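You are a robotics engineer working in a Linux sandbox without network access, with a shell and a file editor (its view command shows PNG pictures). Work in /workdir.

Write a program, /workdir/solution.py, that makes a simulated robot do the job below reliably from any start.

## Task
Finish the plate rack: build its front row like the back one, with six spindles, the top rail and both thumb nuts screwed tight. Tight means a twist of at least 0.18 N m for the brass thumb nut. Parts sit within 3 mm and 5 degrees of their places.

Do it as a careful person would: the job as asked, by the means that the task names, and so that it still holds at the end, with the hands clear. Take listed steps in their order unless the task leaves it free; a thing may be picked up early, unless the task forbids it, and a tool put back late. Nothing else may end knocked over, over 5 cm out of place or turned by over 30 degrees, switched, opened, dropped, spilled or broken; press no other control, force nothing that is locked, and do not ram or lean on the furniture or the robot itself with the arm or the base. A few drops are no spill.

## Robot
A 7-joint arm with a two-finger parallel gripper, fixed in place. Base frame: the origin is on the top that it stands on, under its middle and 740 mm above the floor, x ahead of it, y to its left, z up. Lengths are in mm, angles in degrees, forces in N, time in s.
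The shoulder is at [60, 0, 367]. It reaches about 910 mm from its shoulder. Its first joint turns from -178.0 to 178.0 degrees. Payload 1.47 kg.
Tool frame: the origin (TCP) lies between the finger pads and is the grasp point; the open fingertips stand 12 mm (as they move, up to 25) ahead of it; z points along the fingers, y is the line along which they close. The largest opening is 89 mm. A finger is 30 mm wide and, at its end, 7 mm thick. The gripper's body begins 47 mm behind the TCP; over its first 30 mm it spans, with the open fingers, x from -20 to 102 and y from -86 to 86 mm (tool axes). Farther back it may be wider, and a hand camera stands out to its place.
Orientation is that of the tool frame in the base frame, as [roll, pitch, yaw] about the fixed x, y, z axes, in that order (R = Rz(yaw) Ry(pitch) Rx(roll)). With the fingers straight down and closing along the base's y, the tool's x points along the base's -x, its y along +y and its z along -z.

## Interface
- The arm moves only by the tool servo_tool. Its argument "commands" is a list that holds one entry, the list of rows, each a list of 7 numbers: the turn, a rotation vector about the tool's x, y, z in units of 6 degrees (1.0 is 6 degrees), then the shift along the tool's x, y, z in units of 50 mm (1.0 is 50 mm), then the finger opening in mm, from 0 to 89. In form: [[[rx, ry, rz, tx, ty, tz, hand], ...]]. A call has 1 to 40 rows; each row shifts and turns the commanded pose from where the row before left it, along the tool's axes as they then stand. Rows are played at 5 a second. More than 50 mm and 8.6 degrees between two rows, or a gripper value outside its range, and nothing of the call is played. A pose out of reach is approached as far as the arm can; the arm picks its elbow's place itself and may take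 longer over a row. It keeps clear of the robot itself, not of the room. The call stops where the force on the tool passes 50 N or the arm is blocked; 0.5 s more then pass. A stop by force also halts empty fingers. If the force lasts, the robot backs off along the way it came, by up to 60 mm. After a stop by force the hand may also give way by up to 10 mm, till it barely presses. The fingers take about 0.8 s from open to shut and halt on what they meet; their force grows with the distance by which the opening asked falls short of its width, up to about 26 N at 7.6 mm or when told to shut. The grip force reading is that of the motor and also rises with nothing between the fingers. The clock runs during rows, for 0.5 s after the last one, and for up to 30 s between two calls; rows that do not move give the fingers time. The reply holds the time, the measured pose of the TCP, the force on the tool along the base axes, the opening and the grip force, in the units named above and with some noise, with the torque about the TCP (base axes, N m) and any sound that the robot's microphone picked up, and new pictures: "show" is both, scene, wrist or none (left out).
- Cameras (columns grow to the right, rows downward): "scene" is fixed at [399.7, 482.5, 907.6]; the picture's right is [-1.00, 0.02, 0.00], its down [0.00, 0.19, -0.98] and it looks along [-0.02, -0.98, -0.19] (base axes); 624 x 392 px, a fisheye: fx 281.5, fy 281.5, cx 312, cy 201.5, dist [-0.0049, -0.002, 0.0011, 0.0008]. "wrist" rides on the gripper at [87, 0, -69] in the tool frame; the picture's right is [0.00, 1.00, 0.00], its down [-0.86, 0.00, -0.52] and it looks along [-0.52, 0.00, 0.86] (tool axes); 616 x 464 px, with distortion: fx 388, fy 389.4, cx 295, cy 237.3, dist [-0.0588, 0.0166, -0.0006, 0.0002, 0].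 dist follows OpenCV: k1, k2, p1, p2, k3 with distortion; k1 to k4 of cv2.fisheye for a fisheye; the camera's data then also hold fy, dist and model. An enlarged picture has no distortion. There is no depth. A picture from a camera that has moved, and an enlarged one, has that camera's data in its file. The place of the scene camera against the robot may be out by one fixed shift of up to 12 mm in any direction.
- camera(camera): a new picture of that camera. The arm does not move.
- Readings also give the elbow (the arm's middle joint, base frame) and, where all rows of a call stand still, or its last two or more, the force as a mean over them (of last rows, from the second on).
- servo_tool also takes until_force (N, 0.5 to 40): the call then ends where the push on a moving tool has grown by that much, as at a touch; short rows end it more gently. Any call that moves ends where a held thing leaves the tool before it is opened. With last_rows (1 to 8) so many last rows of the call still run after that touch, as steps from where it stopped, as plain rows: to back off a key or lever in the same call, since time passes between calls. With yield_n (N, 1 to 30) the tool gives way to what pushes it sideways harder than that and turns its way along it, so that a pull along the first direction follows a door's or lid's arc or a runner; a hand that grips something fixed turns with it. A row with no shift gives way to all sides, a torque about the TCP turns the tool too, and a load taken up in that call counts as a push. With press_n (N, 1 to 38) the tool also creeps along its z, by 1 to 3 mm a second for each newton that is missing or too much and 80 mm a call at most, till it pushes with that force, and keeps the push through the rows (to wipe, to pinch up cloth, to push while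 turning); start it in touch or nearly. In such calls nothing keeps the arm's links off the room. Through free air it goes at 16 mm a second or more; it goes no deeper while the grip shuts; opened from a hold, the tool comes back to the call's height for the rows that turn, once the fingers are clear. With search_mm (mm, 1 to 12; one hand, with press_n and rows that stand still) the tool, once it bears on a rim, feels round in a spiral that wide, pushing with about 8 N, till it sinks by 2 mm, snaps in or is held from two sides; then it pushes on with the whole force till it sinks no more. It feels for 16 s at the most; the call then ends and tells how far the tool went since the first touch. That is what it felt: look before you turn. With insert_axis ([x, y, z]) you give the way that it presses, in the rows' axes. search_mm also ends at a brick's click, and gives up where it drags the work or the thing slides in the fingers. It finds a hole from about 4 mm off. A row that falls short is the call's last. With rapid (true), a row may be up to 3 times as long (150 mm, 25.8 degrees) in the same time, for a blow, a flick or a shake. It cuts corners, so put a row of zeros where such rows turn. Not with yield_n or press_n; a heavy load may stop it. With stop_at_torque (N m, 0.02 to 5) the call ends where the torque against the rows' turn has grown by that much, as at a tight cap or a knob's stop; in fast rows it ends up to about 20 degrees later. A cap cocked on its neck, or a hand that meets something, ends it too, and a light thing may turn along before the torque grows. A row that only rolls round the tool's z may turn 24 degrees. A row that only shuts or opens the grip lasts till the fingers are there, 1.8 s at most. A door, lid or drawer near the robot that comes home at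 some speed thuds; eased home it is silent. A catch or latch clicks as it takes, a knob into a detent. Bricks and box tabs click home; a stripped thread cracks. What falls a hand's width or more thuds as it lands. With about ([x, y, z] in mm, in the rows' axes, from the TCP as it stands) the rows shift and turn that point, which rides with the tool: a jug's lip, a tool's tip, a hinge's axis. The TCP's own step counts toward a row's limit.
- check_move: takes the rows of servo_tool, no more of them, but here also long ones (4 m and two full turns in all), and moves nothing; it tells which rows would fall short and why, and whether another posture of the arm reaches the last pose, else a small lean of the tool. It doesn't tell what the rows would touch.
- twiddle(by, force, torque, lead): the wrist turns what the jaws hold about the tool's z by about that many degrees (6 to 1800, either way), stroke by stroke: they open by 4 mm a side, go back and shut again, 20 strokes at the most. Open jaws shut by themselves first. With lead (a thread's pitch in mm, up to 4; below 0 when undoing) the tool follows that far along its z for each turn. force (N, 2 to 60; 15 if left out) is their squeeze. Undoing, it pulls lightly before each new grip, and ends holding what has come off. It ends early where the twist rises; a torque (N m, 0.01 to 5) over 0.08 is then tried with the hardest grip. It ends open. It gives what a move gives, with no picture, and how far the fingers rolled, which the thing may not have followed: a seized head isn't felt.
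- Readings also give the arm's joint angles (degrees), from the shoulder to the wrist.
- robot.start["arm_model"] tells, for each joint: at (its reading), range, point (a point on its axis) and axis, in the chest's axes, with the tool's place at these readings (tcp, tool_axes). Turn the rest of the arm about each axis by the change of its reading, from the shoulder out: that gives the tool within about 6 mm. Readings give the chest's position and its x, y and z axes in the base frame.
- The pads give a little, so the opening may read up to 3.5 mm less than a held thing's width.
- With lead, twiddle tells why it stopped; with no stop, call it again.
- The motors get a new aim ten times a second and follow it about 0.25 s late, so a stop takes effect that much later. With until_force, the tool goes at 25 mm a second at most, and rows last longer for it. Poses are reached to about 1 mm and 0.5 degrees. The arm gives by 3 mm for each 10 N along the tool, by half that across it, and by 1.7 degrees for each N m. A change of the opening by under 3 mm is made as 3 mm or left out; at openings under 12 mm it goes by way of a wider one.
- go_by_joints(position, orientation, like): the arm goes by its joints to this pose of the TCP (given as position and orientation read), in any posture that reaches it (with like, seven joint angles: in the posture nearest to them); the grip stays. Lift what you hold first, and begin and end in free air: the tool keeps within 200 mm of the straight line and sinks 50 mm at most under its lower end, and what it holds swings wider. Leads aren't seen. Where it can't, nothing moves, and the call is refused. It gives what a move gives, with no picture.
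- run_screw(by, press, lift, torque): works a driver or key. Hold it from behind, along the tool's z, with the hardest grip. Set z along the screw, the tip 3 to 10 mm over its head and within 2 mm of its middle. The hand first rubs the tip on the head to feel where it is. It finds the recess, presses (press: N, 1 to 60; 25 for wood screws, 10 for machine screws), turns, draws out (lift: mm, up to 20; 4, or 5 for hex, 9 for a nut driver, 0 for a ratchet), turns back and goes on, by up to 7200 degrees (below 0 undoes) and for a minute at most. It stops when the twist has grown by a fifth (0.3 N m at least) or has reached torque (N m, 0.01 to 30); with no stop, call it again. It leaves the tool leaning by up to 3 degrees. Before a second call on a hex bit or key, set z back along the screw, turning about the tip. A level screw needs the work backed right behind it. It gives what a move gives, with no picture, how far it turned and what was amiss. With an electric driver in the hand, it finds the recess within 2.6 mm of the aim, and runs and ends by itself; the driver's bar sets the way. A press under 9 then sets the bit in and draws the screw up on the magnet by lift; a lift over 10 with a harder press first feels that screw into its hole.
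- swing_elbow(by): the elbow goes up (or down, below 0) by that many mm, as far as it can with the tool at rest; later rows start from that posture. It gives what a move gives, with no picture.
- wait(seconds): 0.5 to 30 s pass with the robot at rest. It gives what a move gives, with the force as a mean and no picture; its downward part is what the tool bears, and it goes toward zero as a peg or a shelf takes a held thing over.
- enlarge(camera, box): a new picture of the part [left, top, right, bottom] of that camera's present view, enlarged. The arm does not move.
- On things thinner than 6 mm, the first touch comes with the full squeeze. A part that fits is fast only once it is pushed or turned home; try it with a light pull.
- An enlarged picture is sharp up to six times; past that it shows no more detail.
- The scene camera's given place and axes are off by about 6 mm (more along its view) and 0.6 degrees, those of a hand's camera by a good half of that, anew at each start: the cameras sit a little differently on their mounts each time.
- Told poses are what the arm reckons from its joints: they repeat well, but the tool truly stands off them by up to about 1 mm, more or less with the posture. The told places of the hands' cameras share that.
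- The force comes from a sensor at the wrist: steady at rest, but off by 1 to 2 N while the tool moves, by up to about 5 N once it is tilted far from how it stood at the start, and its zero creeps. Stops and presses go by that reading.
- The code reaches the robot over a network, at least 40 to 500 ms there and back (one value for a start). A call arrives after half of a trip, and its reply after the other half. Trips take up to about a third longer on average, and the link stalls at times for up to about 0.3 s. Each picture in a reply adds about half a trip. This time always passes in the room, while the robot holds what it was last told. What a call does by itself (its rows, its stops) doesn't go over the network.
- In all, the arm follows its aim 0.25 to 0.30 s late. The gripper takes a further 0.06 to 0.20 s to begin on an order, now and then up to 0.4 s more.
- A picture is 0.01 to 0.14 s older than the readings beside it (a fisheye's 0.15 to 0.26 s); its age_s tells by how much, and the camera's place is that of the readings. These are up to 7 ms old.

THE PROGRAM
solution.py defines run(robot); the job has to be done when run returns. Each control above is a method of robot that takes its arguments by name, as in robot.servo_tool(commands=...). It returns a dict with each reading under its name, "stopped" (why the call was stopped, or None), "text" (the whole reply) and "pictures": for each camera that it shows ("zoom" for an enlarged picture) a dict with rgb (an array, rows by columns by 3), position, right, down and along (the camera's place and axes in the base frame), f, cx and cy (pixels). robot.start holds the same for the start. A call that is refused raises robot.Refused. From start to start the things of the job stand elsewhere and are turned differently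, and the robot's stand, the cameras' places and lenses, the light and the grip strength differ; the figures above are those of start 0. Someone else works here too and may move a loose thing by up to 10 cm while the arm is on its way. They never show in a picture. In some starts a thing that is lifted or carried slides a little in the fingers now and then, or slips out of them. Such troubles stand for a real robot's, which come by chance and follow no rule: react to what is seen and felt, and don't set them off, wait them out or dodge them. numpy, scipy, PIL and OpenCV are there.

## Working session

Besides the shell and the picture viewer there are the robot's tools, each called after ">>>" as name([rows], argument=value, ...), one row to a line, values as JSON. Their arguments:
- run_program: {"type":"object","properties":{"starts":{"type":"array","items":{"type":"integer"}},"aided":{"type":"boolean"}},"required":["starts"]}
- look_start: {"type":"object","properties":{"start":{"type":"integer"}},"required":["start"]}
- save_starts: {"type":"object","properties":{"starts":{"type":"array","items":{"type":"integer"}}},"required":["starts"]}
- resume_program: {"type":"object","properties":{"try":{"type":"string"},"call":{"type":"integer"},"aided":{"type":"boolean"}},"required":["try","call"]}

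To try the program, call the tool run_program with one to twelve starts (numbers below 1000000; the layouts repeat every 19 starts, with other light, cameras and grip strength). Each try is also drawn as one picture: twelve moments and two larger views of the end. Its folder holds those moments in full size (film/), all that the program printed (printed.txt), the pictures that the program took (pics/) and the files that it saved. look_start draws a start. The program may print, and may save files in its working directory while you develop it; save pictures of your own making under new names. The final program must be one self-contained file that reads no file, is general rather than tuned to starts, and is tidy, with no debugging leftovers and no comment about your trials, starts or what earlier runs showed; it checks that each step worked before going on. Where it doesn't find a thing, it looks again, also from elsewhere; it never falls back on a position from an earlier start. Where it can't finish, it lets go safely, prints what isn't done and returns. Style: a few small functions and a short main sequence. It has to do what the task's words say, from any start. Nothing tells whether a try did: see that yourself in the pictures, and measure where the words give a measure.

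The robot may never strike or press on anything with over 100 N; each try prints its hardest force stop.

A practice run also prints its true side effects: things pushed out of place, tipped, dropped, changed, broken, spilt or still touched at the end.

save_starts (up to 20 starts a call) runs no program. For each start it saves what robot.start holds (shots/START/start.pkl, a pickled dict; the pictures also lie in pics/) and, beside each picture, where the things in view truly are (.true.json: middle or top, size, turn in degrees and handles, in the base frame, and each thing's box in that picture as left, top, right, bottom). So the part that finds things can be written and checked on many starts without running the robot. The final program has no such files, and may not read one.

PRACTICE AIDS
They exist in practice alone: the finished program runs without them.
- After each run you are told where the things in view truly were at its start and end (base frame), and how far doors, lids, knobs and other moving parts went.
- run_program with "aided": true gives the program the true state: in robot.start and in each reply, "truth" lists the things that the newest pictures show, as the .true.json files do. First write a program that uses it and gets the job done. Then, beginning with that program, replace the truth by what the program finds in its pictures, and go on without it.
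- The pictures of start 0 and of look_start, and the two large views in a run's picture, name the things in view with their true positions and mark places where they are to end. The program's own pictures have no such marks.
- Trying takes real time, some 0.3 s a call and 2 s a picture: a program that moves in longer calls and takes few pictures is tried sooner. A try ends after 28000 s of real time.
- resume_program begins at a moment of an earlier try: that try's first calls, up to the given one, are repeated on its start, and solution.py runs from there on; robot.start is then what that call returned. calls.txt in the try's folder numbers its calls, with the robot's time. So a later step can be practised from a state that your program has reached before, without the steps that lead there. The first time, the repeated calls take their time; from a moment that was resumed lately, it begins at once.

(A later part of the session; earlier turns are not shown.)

```bash
cd /workdir; cat src/c_parts.py src/d_arm.py
```

```text
# ---------------------------------------------------------------- the kinds of part
# Each has its frame in the middle of its underside. masks(|x|, |y|) are the part and its
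# surroundings seen from above, hue is what sets it off, grips are poses of the tool on it,
# sink is how far it goes down into its place, and pushes are the forces tried there.
# A fallen one is tried in each of its tumbles, and is pinched at one of its waists.

IN_HAND = (1.5, 1, 1.5, 0.4, 1, 0.2)


def slides(xs, zs, turns):
    """The ways in which a part may have moved between the pads, in the tool's frame."""
    return np.reshape(np.array([pose((x, 0, z)) for x in xs for z in zs])[:, None]
                      @ [pose(turn=(0, turn, 0)) for turn in turns], (-1, 4, 4))


def pinch(x, low, lean, roll=0):
    """A tool pose on a part, with the lowest corner of the fingertips at the height low."""
    corner = 15 * abs(np.sin(np.radians(lean))) + 26 * abs(np.sin(np.radians(roll)))
    return (pose((x, 0, 9), (roll, 0, 0)) @ pointing_down(UP * (low + corner - 9), 0, lean)
            @ pose((0, 0, -FINGERTIP)))


class Holder:
    size, hue, contrast, turns = (36.3, 36.3, HOLDER_TOP), (0.5, 0, 0.5), 0.4, (0,)

    @staticmethod
    def masks(x, y):
        return (np.maximum(x, y) < 15) & (np.hypot(x, y) > 9), abs(np.maximum(x, y) - 24) < 4

    @staticmethod
    def outline(eye):
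        return rectangle(*Holder.size, [7, 7])


class Spindle:
    name, size, opening, hover = "spindle", (12.0, 12.0, SPINDLE_LENGTH), 30.0, 66.0
    sink = BASE_TOP - HOLE_FLOOR
    grips = [pointing_down(UP * SPINDLE_LENGTH, 0, lean) @ pose((max(lean, 0) / 4 - 4, 0, 16))
             for lean in (0, 12, -12, 24, -24)]
    symmetry, stand_off = range(0, 360, 15), (0, 14, 32)
    put_turns = [side + turn for side in (-90, 90) for turn in (-30, 30, -45, 45)]
    count, pushes, waists = 6, (5, 12), [UP * z for z in (160, 140, 115, 86)]
    tumbles = slides((0, -5, 5), (0, -7, 7), (0, -3, 3))

    @staticmethod
    def socket(eye):
        return circle(6.2, UP * (Spindle.sink - 0.5), 32)

    @staticmethod
    def end(eye, z=SPINDLE_LENGTH):
        """The edges of a chamfered end that can be seen from eye."""
        outward = 1 if z else -1
        facing = (eye[2] - z) * outward / (np.hypot(*eye[:2]) + 1)
        arc = 2 * np.degrees(np.arccos(np.clip(-0.64 * facing, -1, 1)))
        face = circle(4.4, (0, 0, z), 20, heading(eye), 360 if facing > 0.15 else arc)
        shoulder = circle(6.0, (0, 0, z - 2.5 * outward), 16, heading(eye), max(arc, 160))
        return joined(face, shoulder) if arc > 60 else shoulder

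    @staticmethod
    def outline(eye):
        return joined(flanks(eye, 6.0, 4, SPINDLE_LENGTH - 4, 20), Spindle.end(eye), Spindle.end(eye, 0))


class Rail:
    name, size, opening, hover = "top rail", (330.0, 28.0, RAIL_HEIGHT), 35.0, 80.0
    count, pushes, sink = 1, (5, 12, 20), STUD_TIP - RAIL_TOP + RAIL_HEIGHT
    hue, contrast, turns = (1, -2, 1), 0.08, range(-90, 90, 3)
    grips = [pinch(x, low, lean, side * roll) for x in (0, -42, 42) for lean in (0, 12, -12, 24, -24, 36)
             for low, roll in ((-7, 0), (2, 0), (-3, 5), (3, 8.5), (-7, 16), (1.5, 16))
             for side in ((1, -1) if roll else (1,))]
    symmetry = put_turns = (0, 180)
    stand_off, waists = (0, 0, 53), [(x, 0, 13) for x in range(-150, 151, 50)]
    tumbles = [pose(UP * z, (roll, pitch, 0)) for z in (0, -9) for roll in (0, -25, 25) for pitch in (0, -4, 4)]
    slides = slides(range(-20, 21, 2), range(-2, 21, 2), range(-20, 21, 1))

    @staticmethod
    def masks(x, y):
        return (x < 163) & (y < 12), (x < 180) & (y < 25) & ((x > 167) | (y > 17))

    @staticmethod
    def outline(eye):
        edges = [rectangle(*Rail.size, [34, 6])]
        for top in grid(ROW, 0, RAIL_HEIGHT)[0]:
            slope = elevation(eye - top)
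            edges += [circle(8.4, top, 12)] * int(slope > 20)
            edges += [circle(6.4, top - 2 * UP, 12, heading(top - eye), 360 if slope > 55 else 170)] * int(slope > 30)
        return joined(*edges)


class Nut:
    name, size, opening, hover, sink = "thumb nut", (25.0, 25.0, NUT_HEIGHT), 42.0, 60.0, NUT_LEAD_IN
    hue, contrast, turns = (0, 1, -1), 0.33, (0,)
    grips = [pinch(0, 2, lean) for lean in (0, 12, -12, 24, -24, 33)]
    symmetry = put_turns = range(0, 360, 15)
    stand_off = (-13, 0, 29)
    count, pushes, waists = 2, (5, 12), [UP * 10.5]
    tumbles = [upright((0, 0, 0), yaw) @ pose(turn=(0, tilt, 0))
               for tilt, step in ((0, 360), (38, 45), (90, 30), (140, 45), (180, 360)) for yaw in range(0, 360, step)]
    slides = slides(np.arange(-12, 13, 1.5), np.arange(-3, 14, 1.5), range(-30, 31, 6))

    @staticmethod
    def masks(x, y):
        return abs(np.hypot(x, y) - 8) < 4, abs(np.hypot(x, y) - 18) < 4

    @staticmethod
    def socket(eye):
        return joined(circle(2.1, UP * NUT_LEAD_IN, 16), flanks(eye, 2.9, -4, NUT_LEAD_IN - 1.5, 8))

    @staticmethod
    def outline(eye):
        slope = elevation(eye - UP * 10)
        face, far, near = (NUT_HEIGHT, 15.2, 5.2) if slope > 0 else (0, 5.8, 15.8)
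        edges = [(circle(12.5, UP * far, 16, heading(-eye), 180), True),
                 (circle(12.4, UP * (near if np.hypot(*eye[:2]) > 12 else far), 10, heading(eye), 120), True),
                 (circle(3.3, UP * face, 16), abs(slope) > 18),
                 (circle(7.5, UP * 0, 10, heading(eye), 150), slope < 18),
                 (flanks(eye, 12.5, 7, 14, 4), abs(slope) < 18)]
        return joined(*(edge for edge, seen in edges if seen))


# ---------------------------------------------------------------- finding parts that lie level

MAP = grid(*[np.arange(-270, 271, 1.5)] * 2)


def top_view(views, frame, hue):
    """A map of a hue on a level plane; the median of the views hides what stands higher."""
    pixels = [view.project(apply(frame, MAP)) for view in views]
    maps = np.ma.array([read(view.tint @ np.float32(hue), p) for view, p in zip(views, pixels)],
                       mask=[~view.contains(p) for view, p in zip(views, pixels)])
    merged = np.ma.median(maps, 0)
    return np.float32(merged.filled(np.ma.median(merged)))


def spots(views, frame, kind):
    """Rough poses, and their contrasts, of things of a kind's hue and size on the plane of a frame."""
    layer, scores = top_view(views, raised(frame, kind.size[2]), kind.hue), []
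    for turn in kind.turns:
        inside, around = kind.masks(*np.moveaxis(abs(apply(upright((0, 0, 0), -turn), MAP)), -1, 0)[:2])
        window = ndimage.find_objects(np.uint8(around))[0]
        scores.append(stand_out(layer, inside[window], around[window]))
    return [(frame @ upright(MAP[i, j], kind.turns[k]), scores[k][i, j])
            for k, i, j in peaks(np.array(scores), (99, 15, 15), kind.contrast)[:12]]


def find_level(views, frame, kind):
    """The poses of the things of a kind that stand on the plane of a frame, clearest first."""
    fits = [(*fit_outline(views, kind.outline, T, (3, 3, 0.02, 0.02, 0.02, 3), 3), contrast)
            for T, contrast in spots(views, frame, kind)]
    log('level', kind.__name__, [(round(float(s), 2), round(float(c), 2)) for _, s, c in fits[:5]])
    return [T for T, support, contrast in sorted(fits, key=lambda fit: -fit[1] * fit[2]) if support > 0.5]


# ---------------------------------------------------------------- finding a spindle in the fingers

def swung(spindle, angles):
    """Poses of a spindle that has swung about its top."""
    top = pose(UP * SPINDLE_LENGTH)
    return spindle @ top @ [pose(turn=(0, angle, 0)) for angle in angles] @ inverse(top)


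def end_support(view, poses, z):
    """For each pose: how well it shows a spindle's end at z, with plain maple leading up to it."""
    eye = apply(inverse(poses[len(poses) // 2]), view.eye)
    side = 6 * unit(eye * (1, 1, 0)) + UP * abs(z - np.arange(4.0, 60 if z else 20))[:, None]
    colours, face = (view.sample(view.tint, in_world(poses, points)) for points in (side, UP[None] * z))
    warmth = np.clip(np.min(colours[:, :16, 0] - colours[:, :16, 2], 1) / 0.15, 0, 1)
    plain = 1 / (1 + (np.max(abs(np.diff(colours[..., 0])), 1) / 0.25) ** 2)
    step = np.linalg.norm(face[:, 0] - colours[:, 0], axis=-1)
    return edge_support(view, poses, Spindle.end(eye, z), 0.45) * warmth * plain * (step / (step + 0.1) if z else 1)


def top_pattern(view, spindle):
    """The edges round a held spindle's top, to tell by whether it has moved since another picture."""
    top, patch = apply(spindle, UP * SPINDLE_LENGTH), grid(np.arange(-4, 4, 0.25), np.arange(-9, 5, 0.25))
    light = read(view.light, view.project(top) + view.scale(top) * patch[..., :2])
    slope = ndimage.gaussian_filter(light, (1.5, 2), order=(1, 0), mode="nearest").ravel()
    return np.sqrt(abs(slope - np.median(slope)))


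def top_support(view, spindle, moves):
    return np.max([end_support(view, spindle @ moves @ inverse(spindle) @ T, SPINDLE_LENGTH)
                   for T in swung(spindle, (0, -10, 10, -20, 20))], 0)


def follow_top(view, spindle):
    """The spindle, slid along itself to where the picture shows its top."""
    moves = slides(range(-6, 7, 2), -np.arange(-4, 46, 0.4), [0])
    rows = view.project(in_world(spindle @ moves, UP[None] * SPINDLE_LENGTH))[:, 0, 1]
    top, aside = apply(spindle, UP * SPINDLE_LENGTH), abs(moves[:, 0, 3])
    unmoved = abs(rows - view.project(top)[1]) < 1.5 * view.scale(top)
    best = np.argmax(top_support(view, spindle, moves) * (1 - aside / 30) * np.where(unmoved, 1.3, 1))
    return spindle if unmoved[best] else spindle @ moves[np.argmin(abs(rows - rows[best]) + 99 * aside)]


def follow_tip(views, spindle):
    """The spindle, swung to where the last picture shows its tip, and how well that fits."""
    poses, view = swung(spindle, np.arange(-35, 35, 0.15)), views[-1]
    eye = apply(inverse(spindle), view.eye)
    before, beyond = (edge_support(view, poses, flanks(eye, 6, *span, 6), 0.8) for span in ((3, 30), (-30, -6)))
    support = end_support(view, poses, 0) * (before - beyond / 2)
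    fits = [(*fit_outline(views, Spindle.outline, poses[k], IN_HAND, 1.2), support[k])
            for k, in peaks(support, 15, 0)[:4]]
    return max(fits, key=lambda fit: fit[1] + fit[2], default=(spindle, 0.0))[:2]


# ---------------------------------------------------------------- finding parts that have fallen

def strips(view):
    """Pairs of straight edges side by side: the plane midway between, and where a spindle would show so."""
    ends = cv2.createLineSegmentDetector().detect(cv2.normalize(view.light, None, 0, 255, cv2.NORM_MINMAX, cv2.CV_8U))[0]
    ends = np.reshape([] if ends is None else ends, (-1, 2, 2))
    ends = ends[(np.linalg.norm(ends[:, 1] - ends[:, 0], axis=1) > 22) & view.contains(ends).any(1)]
    rays = unit(view.rays(ends)).reshape(-1, 2, 3)
    normals, lengths = unit(np.cross(rays[:, 0], rays[:, 1])), np.linalg.norm(rays[:, 0] - rays[:, 1], axis=1)
    short, long = np.nonzero(lengths[:, None] < lengths)
    middles = unit(rays.sum(1))
    widths, level = dot(middles[short], normals[long]), dot(normals[short], normals[long])
    good = ((abs(abs(widths[:, 0]) - 0.04) < 0.02) & (abs(level[:, 0]) > 0.99)
            & (np.linalg.norm(middles[short] - middles[long], axis=1) < lengths[long] / 2 + 0.03))
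    places = view.eye + 12 / abs(widths + 1e-9) * (middles[short] - widths / 2 * normals[long])
    return unit(normals[long] + level * normals[short])[good], places[good]


def rods(views):
    """A point and the direction of each rod that is as thick as a spindle in two views."""
    found = []
    for (a, (normals, places)), (b, (others, there)) in combinations([(v, strips(v)) for v in views], 2):
        stretch = dot(others, b.eye - a.eye) / (others @ (places - a.eye).T)
        points, ways = a.eye + stretch[..., None] * (places - a.eye), np.cross(others[:, None], normals)
        good = ((abs(stretch - 1) < 0.2) & (np.linalg.norm(ways, axis=-1) > 0.15)
                & (np.linalg.norm(np.cross(points - there[:, None], unit(ways)), axis=-1) < 80)
                & (np.linalg.norm(points - there[:, None], axis=-1) < 150))
        found += zip(points[good], unit(ways[good]))
    return found


def spot_spindles(views, boxes):
    """The middles of what may be spindles, lying in any way outside the known boxes, and their scores."""
    guesses, window = [], np.r_[-np.ones(9), np.ones(86), -np.ones(9)] / 86
    for point, way in rods(views):
        if crowding(point[None], 0, 3, boxes) > 0:
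            continue
        poses = along(point, way * np.sign(way[2] + 1e-9)) @ slides([0], range(-190, 191, 2), [0])
        edges = [flanks(apply(inverse(poses[0]), view.eye), 6, 0, 1, 1) for view in views]
        sides = [np.min([edge_support(view, poses, (points[[k]], ways[[k]]), 1.2) for k in (0, 1)], 0)
                 for view, (points, ways) in zip(views, edges)]
        score = np.convolve(np.sort(sides, 0)[-3:].mean(0), window, "valid")
        guesses.append((poses[np.argmax(score) + 9], score.max()))
    found = []
    for guess, score in sorted(guesses, key=lambda guess: -guess[1])[:20]:
        spindle, share = fit_outline(views, Spindle.outline, guess, (3, 3, 5, 2, 2, 0.01), 2.5)
        found += [(middle_of(Spindle, spindle), share * score)] if share * score > 0.15 else []
    return found


def spot_fallen(views, frame, kind, boxes):
    """The middles of what may be parts of a kind round a frame on the mat, likeliest first."""
    if kind is Spindle:
        found = spot_spindles(views, boxes)
    else:
        found = [(raised(T, kind.size[2]), contrast) for z in (-5, 2, 9, 17, 25, 33, 186, 196)
                 for T, contrast in spots(views, raised(frame, z - kind.size[2]), kind)]
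    return [T for T, _ in sorted(found, key=lambda spot: -spot[1])]


def middle_of(kind, part):
    return part @ pose(UP * kind.size[2] / 2)


def fit_fallen(views, kind, middle):
    """The pose in which a part fits the views best near a guess at its middle, and the share that fits."""
    def settle(middle, turns):
        part = middle @ pose(-UP * kind.size[2] / 2)
        for reach in (4.0, 1.5):
            part, share = fit_outline(views, kind.outline, part, (4, 4, 4, turns, turns, 3 * (kind is Rail) + 0.01), reach)
        return part, share

    for _ in range(2):
        part, share = max((settle(middle @ T, 12 if kind is Nut else 3) for T in kind.tumbles), key=lambda fit: fit[1])
        middle = middle_of(kind, part)
    level = settle(pose(middle[:3, 3], (0, 0, heading(middle[:3, 0]))) @ pose(turn=(180 * (middle[2, 2] < 0), 0, 0)), 0.01)
    log('fallen', kind.name, round(share, 2), round(level[1], 2), 'tilt', round(90 - elevation(part[:3, 2]), 1), truth_off(kind, part))
    return level if level[1] > share - 0.05 and abs(part[2, 2]) > 0.98 else (part, share)


# ---------------------------------------------------------------- the arm

def yaw_of(tool):
    return heading(tool[:3, 1]) + 90


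def twist_of(tool, near=0.0):
    """Roughly the angle of the arm's last joint at a pose."""
    return near + wrapped(bearing(tool[:3, 3]) - yaw_of(tool) - near)


def route(a, b, step, twist=0.0):
    """Poses from a to b that swing round the robot and keep its last joint within range."""
    start, end = (np.array([radius(T[:3, 3]), bearing(T[:3, 3]), T[2, 3], 0.0]) for T in (a, b))
    end[3] = end[1] - start[1] - twist_of(b) + twist_of(a, twist)
    tilt = turn_of(inverse(upright((0, 0, 0), end[3]) @ a) @ b)
    length = np.linalg.norm((end - start) * (1, np.radians(max(start[0], end[0])), 1, 0))
    count = int(max(length / step, (abs(end[3]) + np.linalg.norm(tilt)) / 8)) + 1
    level = pose(-a[:3, 3]) @ a
    return [upright(polar(*place[:3]), place[3]) @ level @ pose(turn=tilt * share)
            for share in np.arange(1, count + 1) / count for place in [start + share * (end - start)]]


def camera_pose(picture):
    T = pose(picture["position"])
    T[:3, :3] = Rotation.from_matrix(np.column_stack([picture[k] for k in ("right", "down", "along")])).as_matrix()
    return T


class Arm:
    """The robot's controls in terms of poses; aim is the pose that its motors are told to hold.

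    Of a part in the fingers, load is the kind, held the pose in the tool's frame and origin where
    it came from; pattern is what a spindle's top last looked like, and slid whether it has moved."""

    def __init__(self, robot):
        self.robot, self.reading = robot, robot.start
        self.aim, self.opening = self.tool, 89.0
        self.mount = inverse(self.tool) @ camera_pose(robot.start["pictures"]["wrist"])
        self.correction = np.eye(4)
        self.load = self.held = self.origin = self.pattern = self.slid = None

    @property
    def tool(self):
        T = pose(self.reading["position"])
        T[:3, :3] = Rotation.from_euler("xyz", self.reading["orientation"], degrees=True).as_matrix()
        return T

    @property
    def part(self):
        return self.tool @ self.held

    def bringing(self, part):
        """The tool pose that brings the held part to a pose."""
        return part @ inverse(self.held)

    def rows(self, poses):
        steps = [inverse(a) @ b for a, b in zip([self.aim, *poses], poses)]
        return [[float(x) for x in (*turn_of(s) / 6, *s[:3, 3] / 50, self.opening)] for s in steps]

    def path(self, goals, step):
        poses = route(self.aim, goals[0], step, self.reading["joint angles"][6])
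        return poses + [T for a, b in zip(goals, goals[1:]) for T in route(a, b, step)]

    def can_reach(self, goals):
        poses = self.path(goals, 45)
        sparse = poses[::-(len(poses) // 40 + 1)][::-1]
        return "would fall short" not in self.robot.check_move(commands=[self.rows(sparse)])

    def play(self, poses, **options):
        """Runs through the poses; returns why the robot stopped early, or None."""
        for first in range(0, len(poses), 40):
            batch = poses[first:first + 40]
            self.reading = self.robot.servo_tool(commands=[self.rows(batch)], **options)
            stopped = self.reading["stopped"] or next((k for k in self.reading if "out of reach" in k), None)
            self.aim = self.tool if stopped else batch[-1]
            if "left the tool" in (stopped or "") or (self.opening == 0 and self.reading["opening"] < 5):
                self.load = None
                raise Trouble("the fingers are empty")
            if stopped:
                return stopped
        return None

    def move(self, *goals, step=40):
        """A move through free air, which ends at rest."""
        stopped = self.play(self.path(goals, step) + [goals[-1]] * 2)
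        if stopped:
            raise Trouble(f"the arm was stopped: {stopped}")
        error = inverse(self.aim) @ self.tool
        if np.linalg.norm(error[:3, 3]) > 1.8 or np.linalg.norm(turn_of(error)) > 0.8:
            self.aim = self.tool

    def place(self, goal, point=(0, 0, 0)):
        """A short move that is corrected until a point of the tool stands right over its goal."""
        self.move(goal, step=15)
        for _ in range(4):
            error = apply(goal, point) - apply(self.tool, point)
            if np.hypot(*error[:2]) < 0.4:
                break
            self.move(pose(error) @ self.aim)

    def lift(self, z):
        """Takes the held part straight to a height."""
        self.move(raised(self.aim, z - (self.aim @ self.held)[2, 3]), step=12)

    def feel_down(self, depth, force, step):
        """Goes straight down until it meets something; tells whether it did."""
        return bool(self.play(self.path([raised(self.aim, -depth)], step), until_force=force))

    def grip(self, opening):
        self.opening = opening
        self.play([self.aim] * 2)

    def release(self):
        self.load = None
        self.grip(min(self.reading["opening"] + 14, 89))

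    def screw(self, angle, torque):
        """Turns what lies between the fingers; tells whether it reached the torque, and how far they rolled."""
        self.reading = self.robot.twiddle(by=angle, lead=THREAD_PITCH, torque=torque)
        self.aim, self.opening = self.tool, self.reading["opening"]
        return "rose to the torque" in (self.reading["stopped"] or ""), float(self.reading["fingers rolled"])

    def level_elbow(self):
        if abs(self.reading["joint angles"][2]) > 20:
            self.reading = self.robot.swing_elbow(by=300)

    def view(self, picture, opening=np.inf):
        told = camera_pose(picture)
        told[:3, 3] = (self.tool @ self.mount)[:3, 3]
        return View(picture, told, self.correction, opening)

    def look(self):
        return self.view(self.robot.camera(camera="wrist")["pictures"]["wrist"], self.reading["opening"])

    def zoom(self, point, size):
        """An enlarged picture, size mm wide, of a point that is in view."""
        lens = View(self.robot.start["pictures"]["wrist"], self.tool @ self.mount, self.correction)
        half = np.array([0.5, 0.375]) * np.clip(size * lens.scale(point), 104, 500)
        middle = np.clip(lens.project(point), half, lens.light.shape[::-1] - half)
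        box = [int(x) for x in (*middle - half, *middle + half)]
        return self.view(self.robot.enlarge(camera="wrist", box=box)["pictures"]["zoom"])
```

```bash
cd /workdir; cat src/e_plan.py src/f_steps.py
```

```text
# ---------------------------------------------------------------- what is in the way

def box(frame, size):
    """The middle and the half size of a box that stands on a frame."""
    return frame @ pose(UP * size[2] / 2), np.array(size) / 2


class Kit:
    """What is known of the kit. Fitted parts are in the rack's frame, all else in the base frame.

    loose parts are ready to be taken, fallen ones are not, and suspect is where one may have gone."""

    def __init__(self, rack):
        self.rack, self.board, self.suspect = rack, rack, rack
        self.holders, self.loose, self.fallen = [], [], []
        self.retries, self.wound = 0, 0.0
        self.fitted = [(Spindle, pose((x, BACK, HOLE_FLOOR))) for x in ROW]
        self.fitted += [(Rail, pose((0, BACK, RAIL_TOP - RAIL_HEIGHT)))]
        self.fitted += [(Nut, pose((x, BACK, RAIL_TOP))) for x in (-POST, POST)]

    def parts(self, kind):
        return [T for k, T in self.loose if k is kind]

    def known(self, kind):
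        return self.parts(kind) + [self.rack @ T for k, T in self.fitted if k is kind]

    def forget(self, part):
        self.loose = [(kind, T) for kind, T in self.loose if T is not part]

    def boxes(self):
        rack = [((0, 0, 0), (340, 170, BASE_TOP))]
        rack += [((x, y, 0), size) for x in (-POST, POST) for y in (FRONT, BACK)
                 for size in ((22, 22, RAIL_TOP - RAIL_HEIGHT), (6, 6, STUD_TIP))]
        board = [((0, 0, TABLE - 99), (3000, 3000, 99)), ((0, -35, TABLE), (600, 320, -TABLE))]
        board += [((x, -35, 0), (8, 320, 12)) for x in (-297, 297)]
        board += [((x, -155, 0), (10, 48, RAIL_REST)) for x in (-84, 84)]
        return ([box(self.rack @ pose(place), size) for place, size in rack]
                + [box(self.board @ pose(place), size) for place, size in board]
                + [box(self.rack @ T, kind.size) for kind, T in self.fitted]
                + [box(T, kind.size) for kind, T in self.loose + self.fallen + [(Holder, T) for T in self.holders]])


def hand_balls(opening):
    """The hand as balls: x, y, z, radius, and the room that each should have."""
    fingers = [(x * (16 - r), side * (opening / 2 + r), z, r, 3) for side in (-1, 1) for x in (-1, -0.3, 0.3, 1)
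               for z, r in ((21.7, 3.5), (14, 3.5), (2, 6.5), (-10, 6.5), (-22, 6.5))]
    body = ([(0, side * (opening / 2 + y), z, 14) for side in (-1, 1) for y in (12, 37) for z in (-50, -68, -85)]
            + [(0, y, z, 32) for y in (-22, 22) for z in (-77, -100, -130)]
            + [(x, 0, z, 21) for x in (50, 87) for z in (-78, -92)]
            + [(-42, 0, z, 18) for z in (-95, -120)] + [(0, 0, z, 48) for z in (-170, -210, -247)])
    return np.array(fingers + [(*ball, 20) for ball in body])


def crowding(centres, radii, room, boxes):
    """A cost for each set of balls: 0 with room to spare, 10 where one touches a box."""
    worst = 0.0
    for middle, half in boxes:
        outside = np.maximum(abs((centres - middle[:3, 3]) @ middle[:3, :3]) - half, 0)
        gaps = np.sqrt(dot(outside, outside))[..., 0] - radii
        worst = np.maximum(worst, np.max(1 - gaps / room, -1))
    return 10 * worst ** 4


# ---------------------------------------------------------------- choosing poses

def posture(tools):
    """The wrist, the elbow and the last three joint angles at tool poses, with the elbow up."""
    fingers = tools[..., :3, 2]
    hub = tools[..., :3, 3] - HAND_LENGTH * fingers
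    forearm = ahead = unit((tools[..., :3, 3] - SHOULDER) * (1, 1, 0))
    for _ in range(4):
        wrist = hub - WRIST_OFFSET * unit(forearm - fingers * dot(forearm, fingers))
        reach = wrist - SHOULDER
        out, span = unit(reach * (1, 1, 0)) * np.sign(dot(reach, ahead)), np.sqrt(dot(reach, reach))
        corner = np.arccos(np.clip((FOREARM ** 2 + span ** 2 - UPPER_ARM ** 2) / (2 * FOREARM * span), -1, 1))
        slope = np.arctan2(reach[..., 2:], dot(reach, out)) - corner
        direct, forearm = (out * np.cos(a) + UP * np.sin(a) for a in (slope, slope - np.radians(FOREARM_KINK)))
    hinge = unit(np.cross(forearm, fingers))
    angles = (angle_about(forearm, np.cross(UP, out), hinge), angle_about(hinge, forearm, fingers),
              angle_about(fingers, hinge, -tools[..., :3, 1]))
    return wrist, wrist - FOREARM * direct, angles


def stretch(tools):
    """The wrist's distance from the shoulder, and how much of that is towards the TCP."""
    reach = posture(tools)[0] - SHOULDER
    return np.linalg.norm(reach, axis=-1), dot(reach, unit((tools[..., :3, 3] - SHOULDER) * (1, 1, 0)))[..., 0]


def within_reach(tool):
    """The pose, shifted towards the robot or away from it as far as the arm's reach asks."""
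    for _ in range(5):
        span, ahead = stretch(tool)
        shift = max(np.clip(span, 200, 630) - span, 40 - ahead)
        tool = pose(shift * unit((tool[:3, 3] - SHOULDER) * (1, 1, 0))) @ tool
    return tool


def strain(tools):
    """A cost that grows near the limits of the arm."""
    (span, ahead), (roll, bend, twist) = stretch(tools), posture(tools)[2]
    limits = [(span - 605) / 25, (230 - span) / 45, (50 - ahead) / 25, (35 - bend) / 18, (bend - 145) / 18,
              (abs(roll) - 110) / 30, (abs(twist) - 110) / 30]
    return np.sum(np.maximum(limits, 0) ** 4, 0) + 0.2 * (twist / 100) ** 2


def awkwardness(tools, kit, opening):
    """The strain, and a cost for an arm that comes near the kit or low down beside the board."""
    wrist, elbow, _ = posture(tools)
    balls = np.vstack([hand_balls(opening), [(0, 0, 0, 50, 20)] * 8])
    centres = in_world(tools, balls[:, :3])
    centres[..., -8:, :] = np.linspace(wrist, elbow, 8, axis=-2)
    local = apply(inverse(kit.board), centres)
    beyond = np.linalg.norm(np.maximum(abs(local[..., :2] - (0, -35)) - (300, 160), 0), axis=-1) + balls[:, 3] / 2
    exposed = np.max(np.minimum(beyond, 200 - local[..., 2] + balls[:, 3]), -1)
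    plinth = crowding(centres, balls[:, 3], 25, [box(pose(PLINTH[0]), PLINTH[1])]) / 2
    return strain(tools) + crowding(centres, *balls[:, 3:].T, kit.boxes()) + plinth + (np.maximum(exposed, 0) / 90) ** 4


def viewpoint(arm, target, away, twist=0.0, slant=0.0):
    """An easy tool pose from which the camera looks down at a point, about slant off the vertical."""
    options = []
    for extra in range(-32, 33, 8):
        tool = pointing_down((0, 0, 0), bearing(target) - twist, CAMERA_TILT + slant + extra)
        camera = tool @ arm.mount
        wanted = pose(target - away * camera[:3, 2] - camera[:3, 3]) @ tool
        tool = within_reach(wanted)
        options.append((strain(tool) + (extra / 24) ** 2 + (distance(tool, wanted) / 60) ** 2, tool))
    return min(options, key=lambda option: option[0])[1]


def turned(T, turns):
    return np.array([T @ upright((0, 0, 0), turn) for turn in turns])


def overhead(kit, tool):
    """A pose behind the tool, high enough to pass over the kit."""
    return within_reach(backed(tool, min(tool[2, 3] - kit.rack[2, 3] - CLEAR, 0) / tool[2, 2]))


def column(kit, tool, extra=0.0):
    """Poses straight above a tool pose, up to where the hand, and what hangs below it, clears the kit."""
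    top = kit.rack[2, 3] + CLEAR + 60 * (1 + tool[2, 2]) + extra
    return [within_reach(raised(tool, height)) for height in np.linspace(0, max(top - tool[2, 3], 0), 5)[1:]]


def passable(arm, kit, goals):
    """Whether the arm can go through these poses without the hand touching the kit."""
    balls = hand_balls(arm.opening)
    centres = in_world(np.array(arm.path(goals, 10)), balls[:, :3])
    return crowding(centres, *balls[:, 3:].T, kit.boxes()).max() < 9 and arm.can_reach(goals)


def choose_grasp(arm, kit, kind, part, goal):
    """The reachable grasp with the most room and a clear sight of the part that suits its goal, or None."""
    arm.grip(kind.opening)
    grips = np.array(kind.grips)
    grasps = turned(part, kind.symmetry)[:, None] @ grips
    hovers = raised(grasps, kind.hover)
    later = awkwardness(raised(turned(goal, kind.put_turns)[:, None] @ grips, 20), kit, kind.opening).min(0)
    sight = np.linspace((hovers @ arm.mount)[..., :3, 3], apply(part, UP * kind.size[2]), 16, axis=-2)
    skew = 3 * (1 + grips[:, 2, 2]) + 8 * abs(grips[:, 2, 1]) + (grips[:, 0, 3] / 40) ** 2
    depth = grips[:, 2, 3] + FINGERTIP * grips[:, 2, 2]
    cost = (awkwardness(grasps, kit, kind.opening) + awkwardness(hovers, kit, kind.opening) + later + skew
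            + crowding(sight[..., :-2, :], 0, 10, kit.boxes()) / 3 + (depth - depth.min()) / 12 * (kind is Rail)).ravel()
    for k in np.argsort(cost)[:min(120, np.sum(cost < 25))]:
        grasp, hover = grasps.reshape(-1, 4, 4)[k], hovers.reshape(-1, 4, 4)[k]
        if passable(arm, kit, [overhead(kit, hover), hover, grasp]):
            log('option', kind.name, np.sum(cost < cost[k]), round(cost[k], 2), 'r', radius(grasp[:3, 3]).round(), 'lean', np.degrees(np.arcsin(grasp[2, 0])).round(), 'roll', np.degrees(np.arcsin(grasp[2, 1])).round(), 'at', apply(inverse(part), apply(grasp, UP * FINGERTIP)).round(), 'span', stretch(grasp)[0].round(), np.round(posture(grasp)[2]))
            return grasp
    return None


def stand_off(kit, kind, goal):
    """Where a held part waits while it is measured: above its goal, or aside towards the rack's middle."""
    return goal @ pose(np.multiply(kind.stand_off, (1, np.sign(goal[:3, 1] @ kit.rack[:3, 1]), 1)))


def choose_put(arm, kit, goal):
    """The held part's goal, turned so that the hand has the most room there."""
    kind, goals = arm.load, turned(goal, arm.load.put_turns)
    tools = arm.bringing(np.array([[T, stand_off(kit, kind, T)] for T in goals]))
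    swing = abs(posture(tools[:, 0])[2][2] - arm.reading["joint angles"][6])
    return goals[np.argmin(awkwardness(tools, kit, kind.size[1]).sum(1) + swing / 500)]


def spindle_route(arm, kit, end):
    """Tool poses that carry an upright spindle to a pose: round the posts if the way is free, else over them."""
    start, held = arm.aim, arm.held
    (x0, y0, _), (x1, y1, _) = (apply(inverse(kit.rack), (T @ held)[:3, 3]) for T in (start, end))
    balls = np.array([(*apply(held, UP * z), 6, 8) for z in np.linspace(6, SPINDLE_LENGTH - 6, 14)])

    def passing(x, y):
        return pose((apply(kit.rack, (x, y, 0)) - (end @ held)[:3, 3]) * (1, 1, 0)) @ end

    for lane in (0, FRONT - 48):
        goals = [passing(np.clip(x0, -195, 195), lane), passing(x1, lane), end]
        tools = np.array(arm.path(goals, 8))
        if max(crowding(in_world(tools, balls[:, :3]), 6, 8, kit.boxes()) + awkwardness(tools, kit, 12)) < 6:
            return goals
    rise = [kit.rack[2, 3] + RAIL_TOP + NUT_HEIGHT + 14 - (T @ held)[2, 3] for T in (start, end)]
    log('HIGH ROUTE')
    return [raised(start, rise[0]), within_reach(raised(end, rise[1])), raised(end, rise[1] / 2), end]


def pinches(kind, part):
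    """Ways to pinch a fallen part: its frames, the tool's poses, and how slight each hold is."""
    middle, ways = middle_of(kind, part), []
    for end in (1, -1) if kind is Spindle else (1,):
        base = middle if kind is Rail else along(middle[:3, 3], end * middle[:3, 2])
        frames = turned(base @ pose(-UP * kind.size[2] / 2), kind.symmetry)
        for frame, waist, lean, roll in product(frames[abs(frames[:, 2, 1]) < 0.55], kind.waists,
                                                range(-60, 61, 15), (0, -12, 12) if kind is Rail else (0,)):
            roll += elevation(frame[:3, 1])
            tool = pointing_down(apply(frame, waist), heading(frame[:3, 1]) - 90, lean, roll)
            ways += [(frame, tool @ pose((side, 0, depth - FINGERTIP)),
                      (6 / depth) ** 2 + (side / 14) ** 2 + (roll / 25) ** 2 + (waist[0] / 70) ** 2)
                     for side in (-10, 0, 10) for depth in (3, 4.5, 6, 8, 11, 15)]
    return [np.array(values) for values in zip(*ways)]


def resting_places(kit, kind, part):
    """Poses in which to set a fallen part down, and a cost for each.

    A spindle goes into a free holder and the rail on its supports. A nut goes upright on the mat,
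    or, if that is too far to turn it at once, on its edge over the hole of a holder."""
    free = [T for T in kit.holders if all(distance(T, other) > 20 for other in kit.parts(Spindle))]
    if kind is Spindle:
        options = [(T, np.eye(4), 0.0) for T in free]
    elif kind is Rail:
        options = [(kit.board @ pose((0, -155, RAIL_REST + abs(tilt) / 4)), pose(turn=(tilt, 0, 0)), abs(tilt) / 8)
                   for tilt in (0, 15, -15)]
    elif elevation(part[:3, 2]) < -25:
        options = [(raised(T, HOLDER_TOP + 12), pose(turn=(0, tilt, 0)) @ pose(-UP * 10.5), (abs(tilt) - 90) / 8)
                   for T in free for tilt in (90, -90, 100, -100)]
    else:
        mat = [kit.board @ pose((x, -150, 10.5)) for x in (-250, -200, -140, 140, 200, 250)]
        options = [(raised(T, abs(tilt) / 10), pose(turn=(0, tilt, 0)) @ pose(-UP * 10.5), abs(tilt) / 8)
                   for T in mat if all(distance(T, other) > 40 for other in kit.parts(Nut)) for tilt in (0, 15, -15)]
    return (np.concatenate([turned(T, kind.symmetry) @ tilted for T, tilted, _ in options]),
            np.repeat([cost for *_, cost in options], len(kind.symmetry)))


def transfer(kit, kind, start, end):
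    """Tool poses that take a held part up from one pose, turn it in free air and bring it down over another."""
    if kind is Rail:
        return [raised(start, 30), raised(end, 30)]
    return column(kit, start, 0.8 * kind.size[2]) + column(kit, end, 0.8 * kind.size[2])[::-1]


def comes_through(kit, kind, held, goals):
    """Whether a part that is held so passes through these tool poses without catching on the kit."""
    tools = np.array([T for a, b in zip(goals, goals[1:]) for T in route(a, b, 6)])
    core = np.outer(np.linspace(-0.5, 0.5, 40), np.subtract(kind.size, min(kind.size)))
    return crowding(in_world(middle_of(kind, tools @ held), core), 4, 1, kit.boxes()).max() < 9


def choose_regrasp(arm, kit, kind, part):
    """For a fallen part: its frame, a grasp on it, and a more upright pose in which that grasp can leave it."""
    (frames, grasps, slight), (rests, rest_costs) = pinches(kind, part), resting_places(kit, kind, part)
    costs, options = slight + awkwardness(grasps, kit, arm.opening), []
    for k in np.argsort(costs)[:min(400, np.sum(costs < 14))]:
        puts = rests @ inverse(frames[k]) @ grasps[k]
        able = np.flatnonzero((puts[:, 2, 2] < 0.05) & (strain(puts) < 10))
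        totals = costs[k] + rest_costs[able] + awkwardness(puts[able], kit, arm.opening)
        options += [(totals[j], k, rests[able[j]], puts[able[j]]) for j in np.argsort(totals)[:3] if totals[j] < 20]
    log('regrasp options', np.sum(costs < 14), len(options))
    for total, k, rest, put in sorted(options, key=lambda option: option[0])[:150]:
        way = [grasps[k], *transfer(kit, kind, grasps[k], put)]
        if (comes_through(kit, kind, inverse(put) @ rest, way)
                and passable(arm, kit, [*column(kit, grasps[k])[::-1], *way, put])):
            log('regrasp', round(total, 1), round(costs[k], 1), round(slight[k], 1), 'leans', [round(float(np.degrees(np.arctan2(T[2, 0], -T[2, 2])))) for T in (grasps[k], put)], 'tip at', apply(inverse(frames[k]), apply(grasps[k], UP * FINGERTIP)), 'rest', apply(inverse(kit.rack), rest[:3, 3]), round(90 - elevation(rest[:3, 2])), np.round(posture(put)[2]))
            return frames[k], grasps[k], rest
    raise Trouble(f"the fallen {kind.name} is out of reach")


# ---------------------------------------------------------------- looking round

def look_from(arm, tool):
    arm.move(tool)
    arm.level_elbow()
    return arm.look()


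def survey(arm, centre, away=380):
    """Three views of the surroundings of a point."""
    around = upright(centre, bearing(centre))
    return [look_from(arm, viewpoint(arm, apply(around, (x, y, 0)), away)) for x, y in ((-70, 0), (40, -85), (40, 85))]


def scan_for_rack(arm):
    arm.move(within_reach(raised(arm.aim, max(0, 500 - arm.aim[2, 3]))))
    start = np.clip(bearing(arm.aim[:3, 3]), -40, 40)
    for angle in start + np.array([0, -45, 45, -90, 90, 120, -120, 20, -20]):
        target = polar(480, angle, 60)
        for _ in range(3):
            rack, score = spot_rack(look_from(arm, viewpoint(arm, target, 560)))
            if score >= 10:
                return rack
            if score < 5 or not 200 < radius(rack[:3, 3]) < 800:
                break
            target = np.append(rack[:2, 3], 60)
    raise Trouble("the rack was not found")


def locate_rack(arm):
    """Finds the rack, and calibrates the camera on it from five sides."""
    rack, sightings = scan_for_rack(arm), []
    for twist, slant in ((-100, 0), (-90, -20), (0, 0), (90, -20), (100, 0)):
        view = look_from(arm, viewpoint(arm, apply(rack, (0, -15, 100)), 340, twist, slant))
        seen, score = spot_rack(view)
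        sightings += [sighting(view, seen)] if score >= 5 else []
    if sum(len(marks) >= 6 for _, marks, _ in sightings) < 3:
        raise Trouble("the rack was not seen clearly")
    correction, rack, misfit = calibrate(sightings, arm.correction, rack, 30)
    log('calib', [len(s[1]) for s in sightings], round(misfit, 2), correction[:3, 3], turn_of(correction))
    if misfit > 0.6:
        raise Trouble("the views of the rack disagree")
    arm.correction = correction
    return Kit(rack)


def recheck_rack(arm, kit):
    """Measures the rack's place again, in case it has been shifted."""
    arm.opening = 89
    for twist in (0, -60, 60):
        view = look_from(arm, viewpoint(arm, apply(kit.rack, (0, 20, RAIL_TOP)), 300, twist))
        seen, score = spot_rack(view)
        for rack in [kit.rack] + ([seen] if score >= 5 else []):
            if rack[:3, 0] @ kit.rack[:3, 0] < 0:
                rack = rack @ upright((0, 2 * BACK, 0), 180)
            marks = sighting(view, raised(rack, kit.rack[2, 3] - rack[2, 3]))
            log('recheck marks', len(marks[1]))
            if len(marks[1]) >= 5:
                _, rack, misfit = calibrate([marks], arm.correction, kit.rack, 0.001)
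                log('recheck', len(marks[1]), round(misfit, 2), (inverse(kit.rack) @ rack)[:3, 3], turn_of(inverse(kit.rack) @ rack))
                if misfit < 0.8:
                    kit.rack = rack
                    return view
    raise Trouble("the rack was not found again")


def is_empty(views, holder):
    return any(find_disc(view, apply(holder, UP * HOLDER_TOP), 7.0, -1, 3) is not None for view in views)


def take_stock(arm, kit):
    """Finds the holders, the spindles in them, the rail and the nuts."""
    holders, loose, all_views = [], [], []
    for side in (-1, 1):
        middle = kit.rack @ pose((side * 220, -40, 0))
        views = survey(arm, apply(middle, UP * 60))
        found = [T for T in find_level(views, middle, Holder) if np.all(abs(apply(inverse(middle), T[:3, 3])[:2]) < (65, 150))]
        holders += found[:3]
        loose += [(Spindle, T.copy()) for T in found[:3] if not is_empty(views, T)]
        loose += [(Nut, T) for T in find_level(views, middle, Nut)[:1]]
        all_views += views
    loose += [(Rail, T) for T in find_level(all_views, kit.rack @ pose((0, -100, RAIL_REST)), Rail)[:1]]
    log('stock', len(holders), [(k.name[:3], *apply(inverse(kit.rack), T[:3, 3]).round().tolist()) for k, T in loose])
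    if len(holders) < 6:
        raise Trouble("the spindles' holders were not found")
    left, right = np.reshape([T[:3, 3] for T in holders], (2, 3, 3)).mean(1)
    kit.board = upright((*(left + right)[:2] / 2, kit.rack[2, 3]), heading(right - left)) @ pose((0, 5, 0))
    kit.holders, kit.loose = holders, loose
```

```bash
cd /workdir; cat src/g_handling.py src/h_recovery.py
```

```text
# ---------------------------------------------------------------- taking and placing

SHIFTS = [pose(p) for p in grid(*[np.arange(-9, 10, 1.5)] * 2).reshape(-1, 3)]
PROBES = [(0, 0), (0, 0), (1.2, 0), (-1.2, 0), (0, 0), (0, 1), (0, -1), (2.4, 0), (-2.4, 0), (0, 0), (4, 0), (-4, 0)]


def rise(arm, kit):
    arm.move(*column(kit, arm.aim))


def between_pads(held, kind):
    """The pose that a part takes as the pads centre it and square it up."""
    pinched = np.array([0, 0, kind.size[2] - 9])
    squared = pose(apply(held, pinched) * (1, 0, 1), np.degrees(np.cross(held[:3, 1], (0, np.sign(held[1, 1]), 0))))
    return squared @ pose(-held[:3, 3]) @ held @ pose(-pinched)


def close_on(arm, kind, part, grasp, extra=0.0):
    """Comes straight down to a grasp, or up to extra beyond it until the fingertips touch, and grips."""
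    arm.place(raised(grasp, min(kind.hover - 15, arm.aim[2, 3] - grasp[2, 3])))
    if arm.feel_down(arm.tool[2, 3] - grasp[2, 3] + extra, 5 if extra else 8, 2 if extra else 5):
        log('touched', arm.tool[2, 3] - grasp[2, 3])
        if arm.tool[2, 3] > grasp[2, 3] + 3:
            raise Trouble(f"the fingers met something on their way to the {kind.name}")
        arm.move(raised(arm.aim, 0.5))
    arm.grip(0)
    if abs(arm.reading["opening"] - kind.size[1]) > 3.5:
        raise Trouble(f"the fingers missed the {kind.name}")
    arm.load, arm.origin, arm.slid = kind, part, False
    arm.held = between_pads(inverse(arm.tool) @ part, kind)


def take(arm, kit, kind, part, goal):
    """Measures a loose part from close by and grips it."""
    kit.forget(part)
    kit.suspect = part
    grasp = choose_grasp(arm, kit, kind, part, goal)
    if grasp is None:
        raise Trouble(f"the {kind.name} is out of reach")
    part = part @ upright((0, 0, 0), angle_about(part[:3, 2], part[:3, 1], -grasp[:3, 1]))
    hover = raised(grasp, kind.hover)
    arm.move(overhead(kit, hover))
    arm.level_elbow()
    arm.move(hover)
    seen, support = refit([arm.look()], kind.outline, part, part @ SHIFTS, (2, 2, 0.02, 0.2, 0.05, 1))
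    log('hover', kind.name, round(support, 2), (inverse(part) @ seen)[:3, 3])
    if support < 0.4:
        raise Trouble(f"the {kind.name} is not where it was")
    close_on(arm, kind, seen, seen @ inverse(part) @ grasp)


def see_gap(arm):
    return arm.zoom(apply(arm.tool, (3, 0, 0)), 75)


def see_length(arm):
    return arm.zoom(apply(arm.tool, UP * 115), 180)


def watch_spindle(arm):
    """A view of the finger gap; the held spindle is measured anew if it seems to have slid."""
    gap, before = see_gap(arm), arm.part
    changed = np.corrcoef(top_pattern(gap, before), arm.pattern)[0, 1] < 0.55
    slid = follow_top(gap, before) if changed else before
    if slid is not before:
        views = [gap, see_length(arm)]
        fits = [fit_outline(views, Spindle.outline, T, IN_HAND, 1.2) for T in (before, slid)] + [follow_tip(views, slid)]
        best = np.argmax([share + bonus for (_, share), bonus in zip(fits, (0.07, 0.05, 0))])
        log('SLID', best, (inverse(before) @ slid)[:3, 3], np.round([f[1] * 100 for f in fits]), (inverse(before) @ fits[best][0])[:3, 3], truth_off(Spindle, fits[best][0]))
        if best:
            arm.held, arm.slid = inverse(arm.tool) @ fits[best][0], True
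    arm.pattern = top_pattern(gap, arm.part)
    return gap


def feel_spindle(arm, kit):
    """Touches the base with the held spindle to learn how far it stands out, and looks for both its ends."""
    surface = kit.rack[2, 3] + BASE_TOP
    if arm.feel_down(arm.tool[2, 3] - surface - SPINDLE_LENGTH + 26, 4, 1.3):
        log('felt', round(surface - arm.part[2, 3], 1))
        arm.held = inverse(arm.tool) @ raised(arm.part, surface - arm.part[2, 3])
    arm.lift(surface + 14)
    views, moves = [see_gap(arm), see_length(arm)], slides(np.arange(-16, 16, 0.4), [0], [0])
    guess = arm.part @ moves[np.argmax(top_support(views[0], arm.part, moves))]
    fits = [fit_outline(views, Spindle.outline, arm.part, IN_HAND, 1.2), follow_tip(views, guess), follow_tip(views, arm.part)]
    seen = max(fits, key=lambda fit: fit[1])[0]
    log('felt spindle', np.round([f[1] * 100 for f in fits]), (inverse(arm.part) @ guess)[0, 3].round(1), (inverse(arm.part) @ seen)[:3, 3], truth_off(Spindle, seen))
    arm.held, arm.pattern, arm.slid = inverse(arm.tool) @ seen, top_pattern(views[0], seen), False


def measure_spindle(arm, kit, doubtful):
    """Measures the held spindle; by touch as well if it has slid, is in doubt or is not seen clearly."""
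    gap = watch_spindle(arm)
    views = [gap, arm.zoom(arm.part[:3, 3], 70)]
    seen, share = fit_outline(views, Spindle.outline, arm.part, IN_HAND, 2.0)
    log('held spindle', round(share, 2), end_support(views[1], seen[None], 0), (inverse(arm.part) @ seen)[:3, 3], truth_off(Spindle, seen))
    if doubtful or arm.slid or share < 0.5 or end_support(views[1], seen[None], 0) < 0.12:
        return feel_spindle(arm, kit)
    arm.held, arm.pattern = inverse(arm.tool) @ seen, top_pattern(gap, seen)


def measure_held(arm, kit, doubtful):
    """Measures the part in the fingers. Its height there is taken as known unless it has slid."""
    kind, guess = arm.load, arm.part
    if kind is Spindle:
        return measure_spindle(arm, kit, doubtful)
    views = [arm.zoom(apply(guess, UP * 10), 75) if kind is Nut else arm.look()]
    seen, share = refit(views, kind.outline, guess, arm.tool @ kind.slides @ arm.held, IN_HAND)
    if distance(seen, guess) < 3:
        seen, share = fit_outline(views, kind.outline, guess, np.multiply(IN_HAND, (1, 1, 0.02, 1, 1, 1)))
    log('held', kind.name, round(share, 2), (inverse(guess) @ seen)[:3, 3], turn_of(inverse(guess) @ seen), truth_off(kind, seen))
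    if share > 0.45:
        arm.held = inverse(arm.tool) @ seen


def measure_socket(arm, goal):
    """The goal, moved to where the camera shows its hole or stud."""
    if arm.load is Rail:
        return goal
    view = arm.zoom(apply(goal, UP * arm.load.sink), 50)
    seen, share = refit([view], arm.load.socket, goal, goal @ SHIFTS, (3, 3, 0.01, 0.01, 0.01, 0.01))
    log('socket', round(share, 2), (inverse(goal) @ seen)[:3, 3])
    return seen if share > 0.6 else goal


def lower_into(arm, goal, sink):
    """Lowers the held part straight onto its goal; tells whether it went all the way."""
    arm.place(arm.bringing(raised(goal, sink + 4)), arm.held[:3, 3])
    short = sink + 4
    for force in arm.load.pushes:
        met = arm.feel_down(short + 1 + force, force, 1.3)
        short = arm.part[2, 3] - goal[2, 3]
        log('lowered', arm.load.name, met, round(short, 1), arm.reading['ft_force'])
        if not 3 < short < sink - force / 3:
            break
    return met and abs(short) < 3.5


def confirm(arm, kind, goal):
    """Backs off from a part that it has let go, and checks that it sits in its place."""
    arm.move(*[within_reach(raised(arm.aim, share * kind.hover)) for share in (0.5, 1)])
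    top = UP * kind.size[2]
    view = arm.look() if kind is Rail else arm.zoom(apply(goal, top), 60)
    seen, share = refit([view], kind.outline, goal, goal @ SHIFTS, (2, 2, 0.3, 0.2, 0.2, 1))
    log('confirm', kind.name, round(share, 2), apply(seen, top) - apply(goal, top), truth_off(kind, seen))
    if share < 0.35 or np.linalg.norm(apply(seen, top) - apply(goal, top)) > 3.5:
        raise Trouble(f"the {kind.name} does not sit in its place")
    return seen


def seat(arm, kit, goal):
    """Brings the held part into its place from a pose nearby, feeling round it if it meets a rim."""
    kind = arm.load
    for attempt, probe in enumerate(PROBES):
        before = arm.held
        measure_held(arm, kit, attempt % 3 == 1)
        if distance(before, arm.held) < 5:
            goal = measure_socket(arm, goal)
            if lower_into(arm, goal @ pose((*probe, 0)), kind.sink):
                arm.release()
                return confirm(arm, kind, goal)
        waiting = stand_off(kit, kind, goal)
        arm.lift(waiting[2, 3])
        arm.move(arm.bringing(waiting), step=12)
    raise Trouble(f"the {kind.name} does not go into its place")


def carry_spindle(arm, kit, place):
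    """Carries a spindle to its hole, watching it on the way; returns its goal there."""
    arm.pattern = top_pattern(see_gap(arm), arm.part)
    for _ in range(8):
        goal = choose_put(arm, kit, place)
        waiting = stand_off(kit, Spindle, goal)
        arm.lift(waiting[2, 3])
        way, held = arm.path(spindle_route(arm, kit, arm.bringing(waiting)), 12), arm.held
        while way:
            watch_spindle(arm)
            if distance(held, arm.held) > 5:
                break
            count = 1 + sum(distance(T @ held, arm.aim @ held) < 35 for T in way[:12])
            arm.move(*way[:count], step=15)
            way = way[count:]
        else:
            return goal
    raise Trouble("the spindle keeps sliding")


# ---------------------------------------------------------------- getting a lost part back

def ring(arm, kit, point, size=None):
    """Views of a point from up to four sides: whole pictures, or enlarged ones that are size mm wide."""
    arm.opening, views = 89, []
    for side in ((0, 15), (-90, -25), (0, -25), (90, -25)):
        tool = overhead(kit, viewpoint(arm, point, 340 if size else 400, *side))
        if arm.can_reach([tool]):
            arm.move(tool)
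            arm.level_elbow()
            views.append(arm.zoom(point, size) if size else arm.look())
    return views


def search(arm, kit, kind):
    """Looks for a part that is not accounted for: first where it was last, then all over the kit."""
    known, tried = [middle_of(kind, T) for T in kit.known(kind)], []
    places = [kit.suspect] + [kit.board @ pose((x, y, 0)) for y in (-50, -230, 110) for x in (-220, 220, 0)]
    for place in places:
        frame = upright((*place[:2, 3], kit.rack[2, 3]), 0)
        views = ring(arm, kit, apply(frame, UP * 40))
        guesses = spot_fallen(views, frame, kind, kit.boxes()) if len(views) > 1 else []
        log('search', kind.name, apply(inverse(kit.rack), frame[:3, 3]).round(), len(views), [apply(inverse(kit.rack), g[:3, 3]).round().tolist() for g in guesses[:4]])
        for _ in range(2):
            guesses = [T for T in guesses if all(distance(T, other) > 20 for other in known + tried)]
            views = ring(arm, kit, guesses[0][:3, 3], max(kind.size) + 70) if guesses else []
            if len(views) > 1:
                part, share = fit_fallen(views, kind, guesses[0])
                if share > 0.47 and crowding(middle_of(kind, part)[None, :3, 3], 0, 2, kit.boxes()) == 0:
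                    return part
                tried.append(guesses[0])
    raise Trouble(f"the {kind.name} was not found")


def set_down(arm, kit, rest):
    """Carries the held part over the kit to a resting place, feels it in and lets go."""
    kit.suspect = rest
    arm.move(*transfer(kit, arm.load, arm.aim, arm.bringing(rest)), step=20)
    for probe in PROBES[1:]:
        if lower_into(arm, rest @ pose((*probe, 0)), HOLDER_TOP):
            break
    arm.release()
    rise(arm, kit)


def set_right(arm, kit, kind, part):
    """Picks a fallen part up and sets it down more upright."""
    arm.grip(kind.size[1] + (4 if kind is Rail else 11))
    frame, grasp, rest = choose_regrasp(arm, kit, kind, part)
    arm.move(*column(kit, grasp)[::-1], raised(grasp, 25))
    close_on(arm, kind, frame, grasp, 1.5)
    set_down(arm, kit, rest)


def recover(arm, kit, kind, goal):
    """Finds a missing part and, if need be, regrasps it until it can be taken to its goal."""
    for _ in range(5):
        kit.fallen = [entry for entry in kit.fallen if entry[0] is not kind]
        part = kit.suspect = search(arm, kit, kind)
        if elevation(part[:3, 2]) > (55 if kind is Rail else 84) and choose_grasp(arm, kit, kind, part, goal) is not None:
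            return part
        try:
            set_right(arm, kit, kind, part)
        except Trouble:
            kit.fallen.append((kind, part))
            raise
    raise Trouble(f"the {kind.name} does not stay upright")


def let_go(arm, kit):
    """Frees the hand after a trouble: what it holds goes back to where it came from."""
    if arm.opening == 0:
        kit.suspect = arm.tool
    try:
        if arm.load:
            set_down(arm, kit, arm.origin)
    except Trouble as trouble:
        print(f"While putting a part back, {trouble}.")
    if arm.opening == 0:
        arm.release()
    rise(arm, kit)
```

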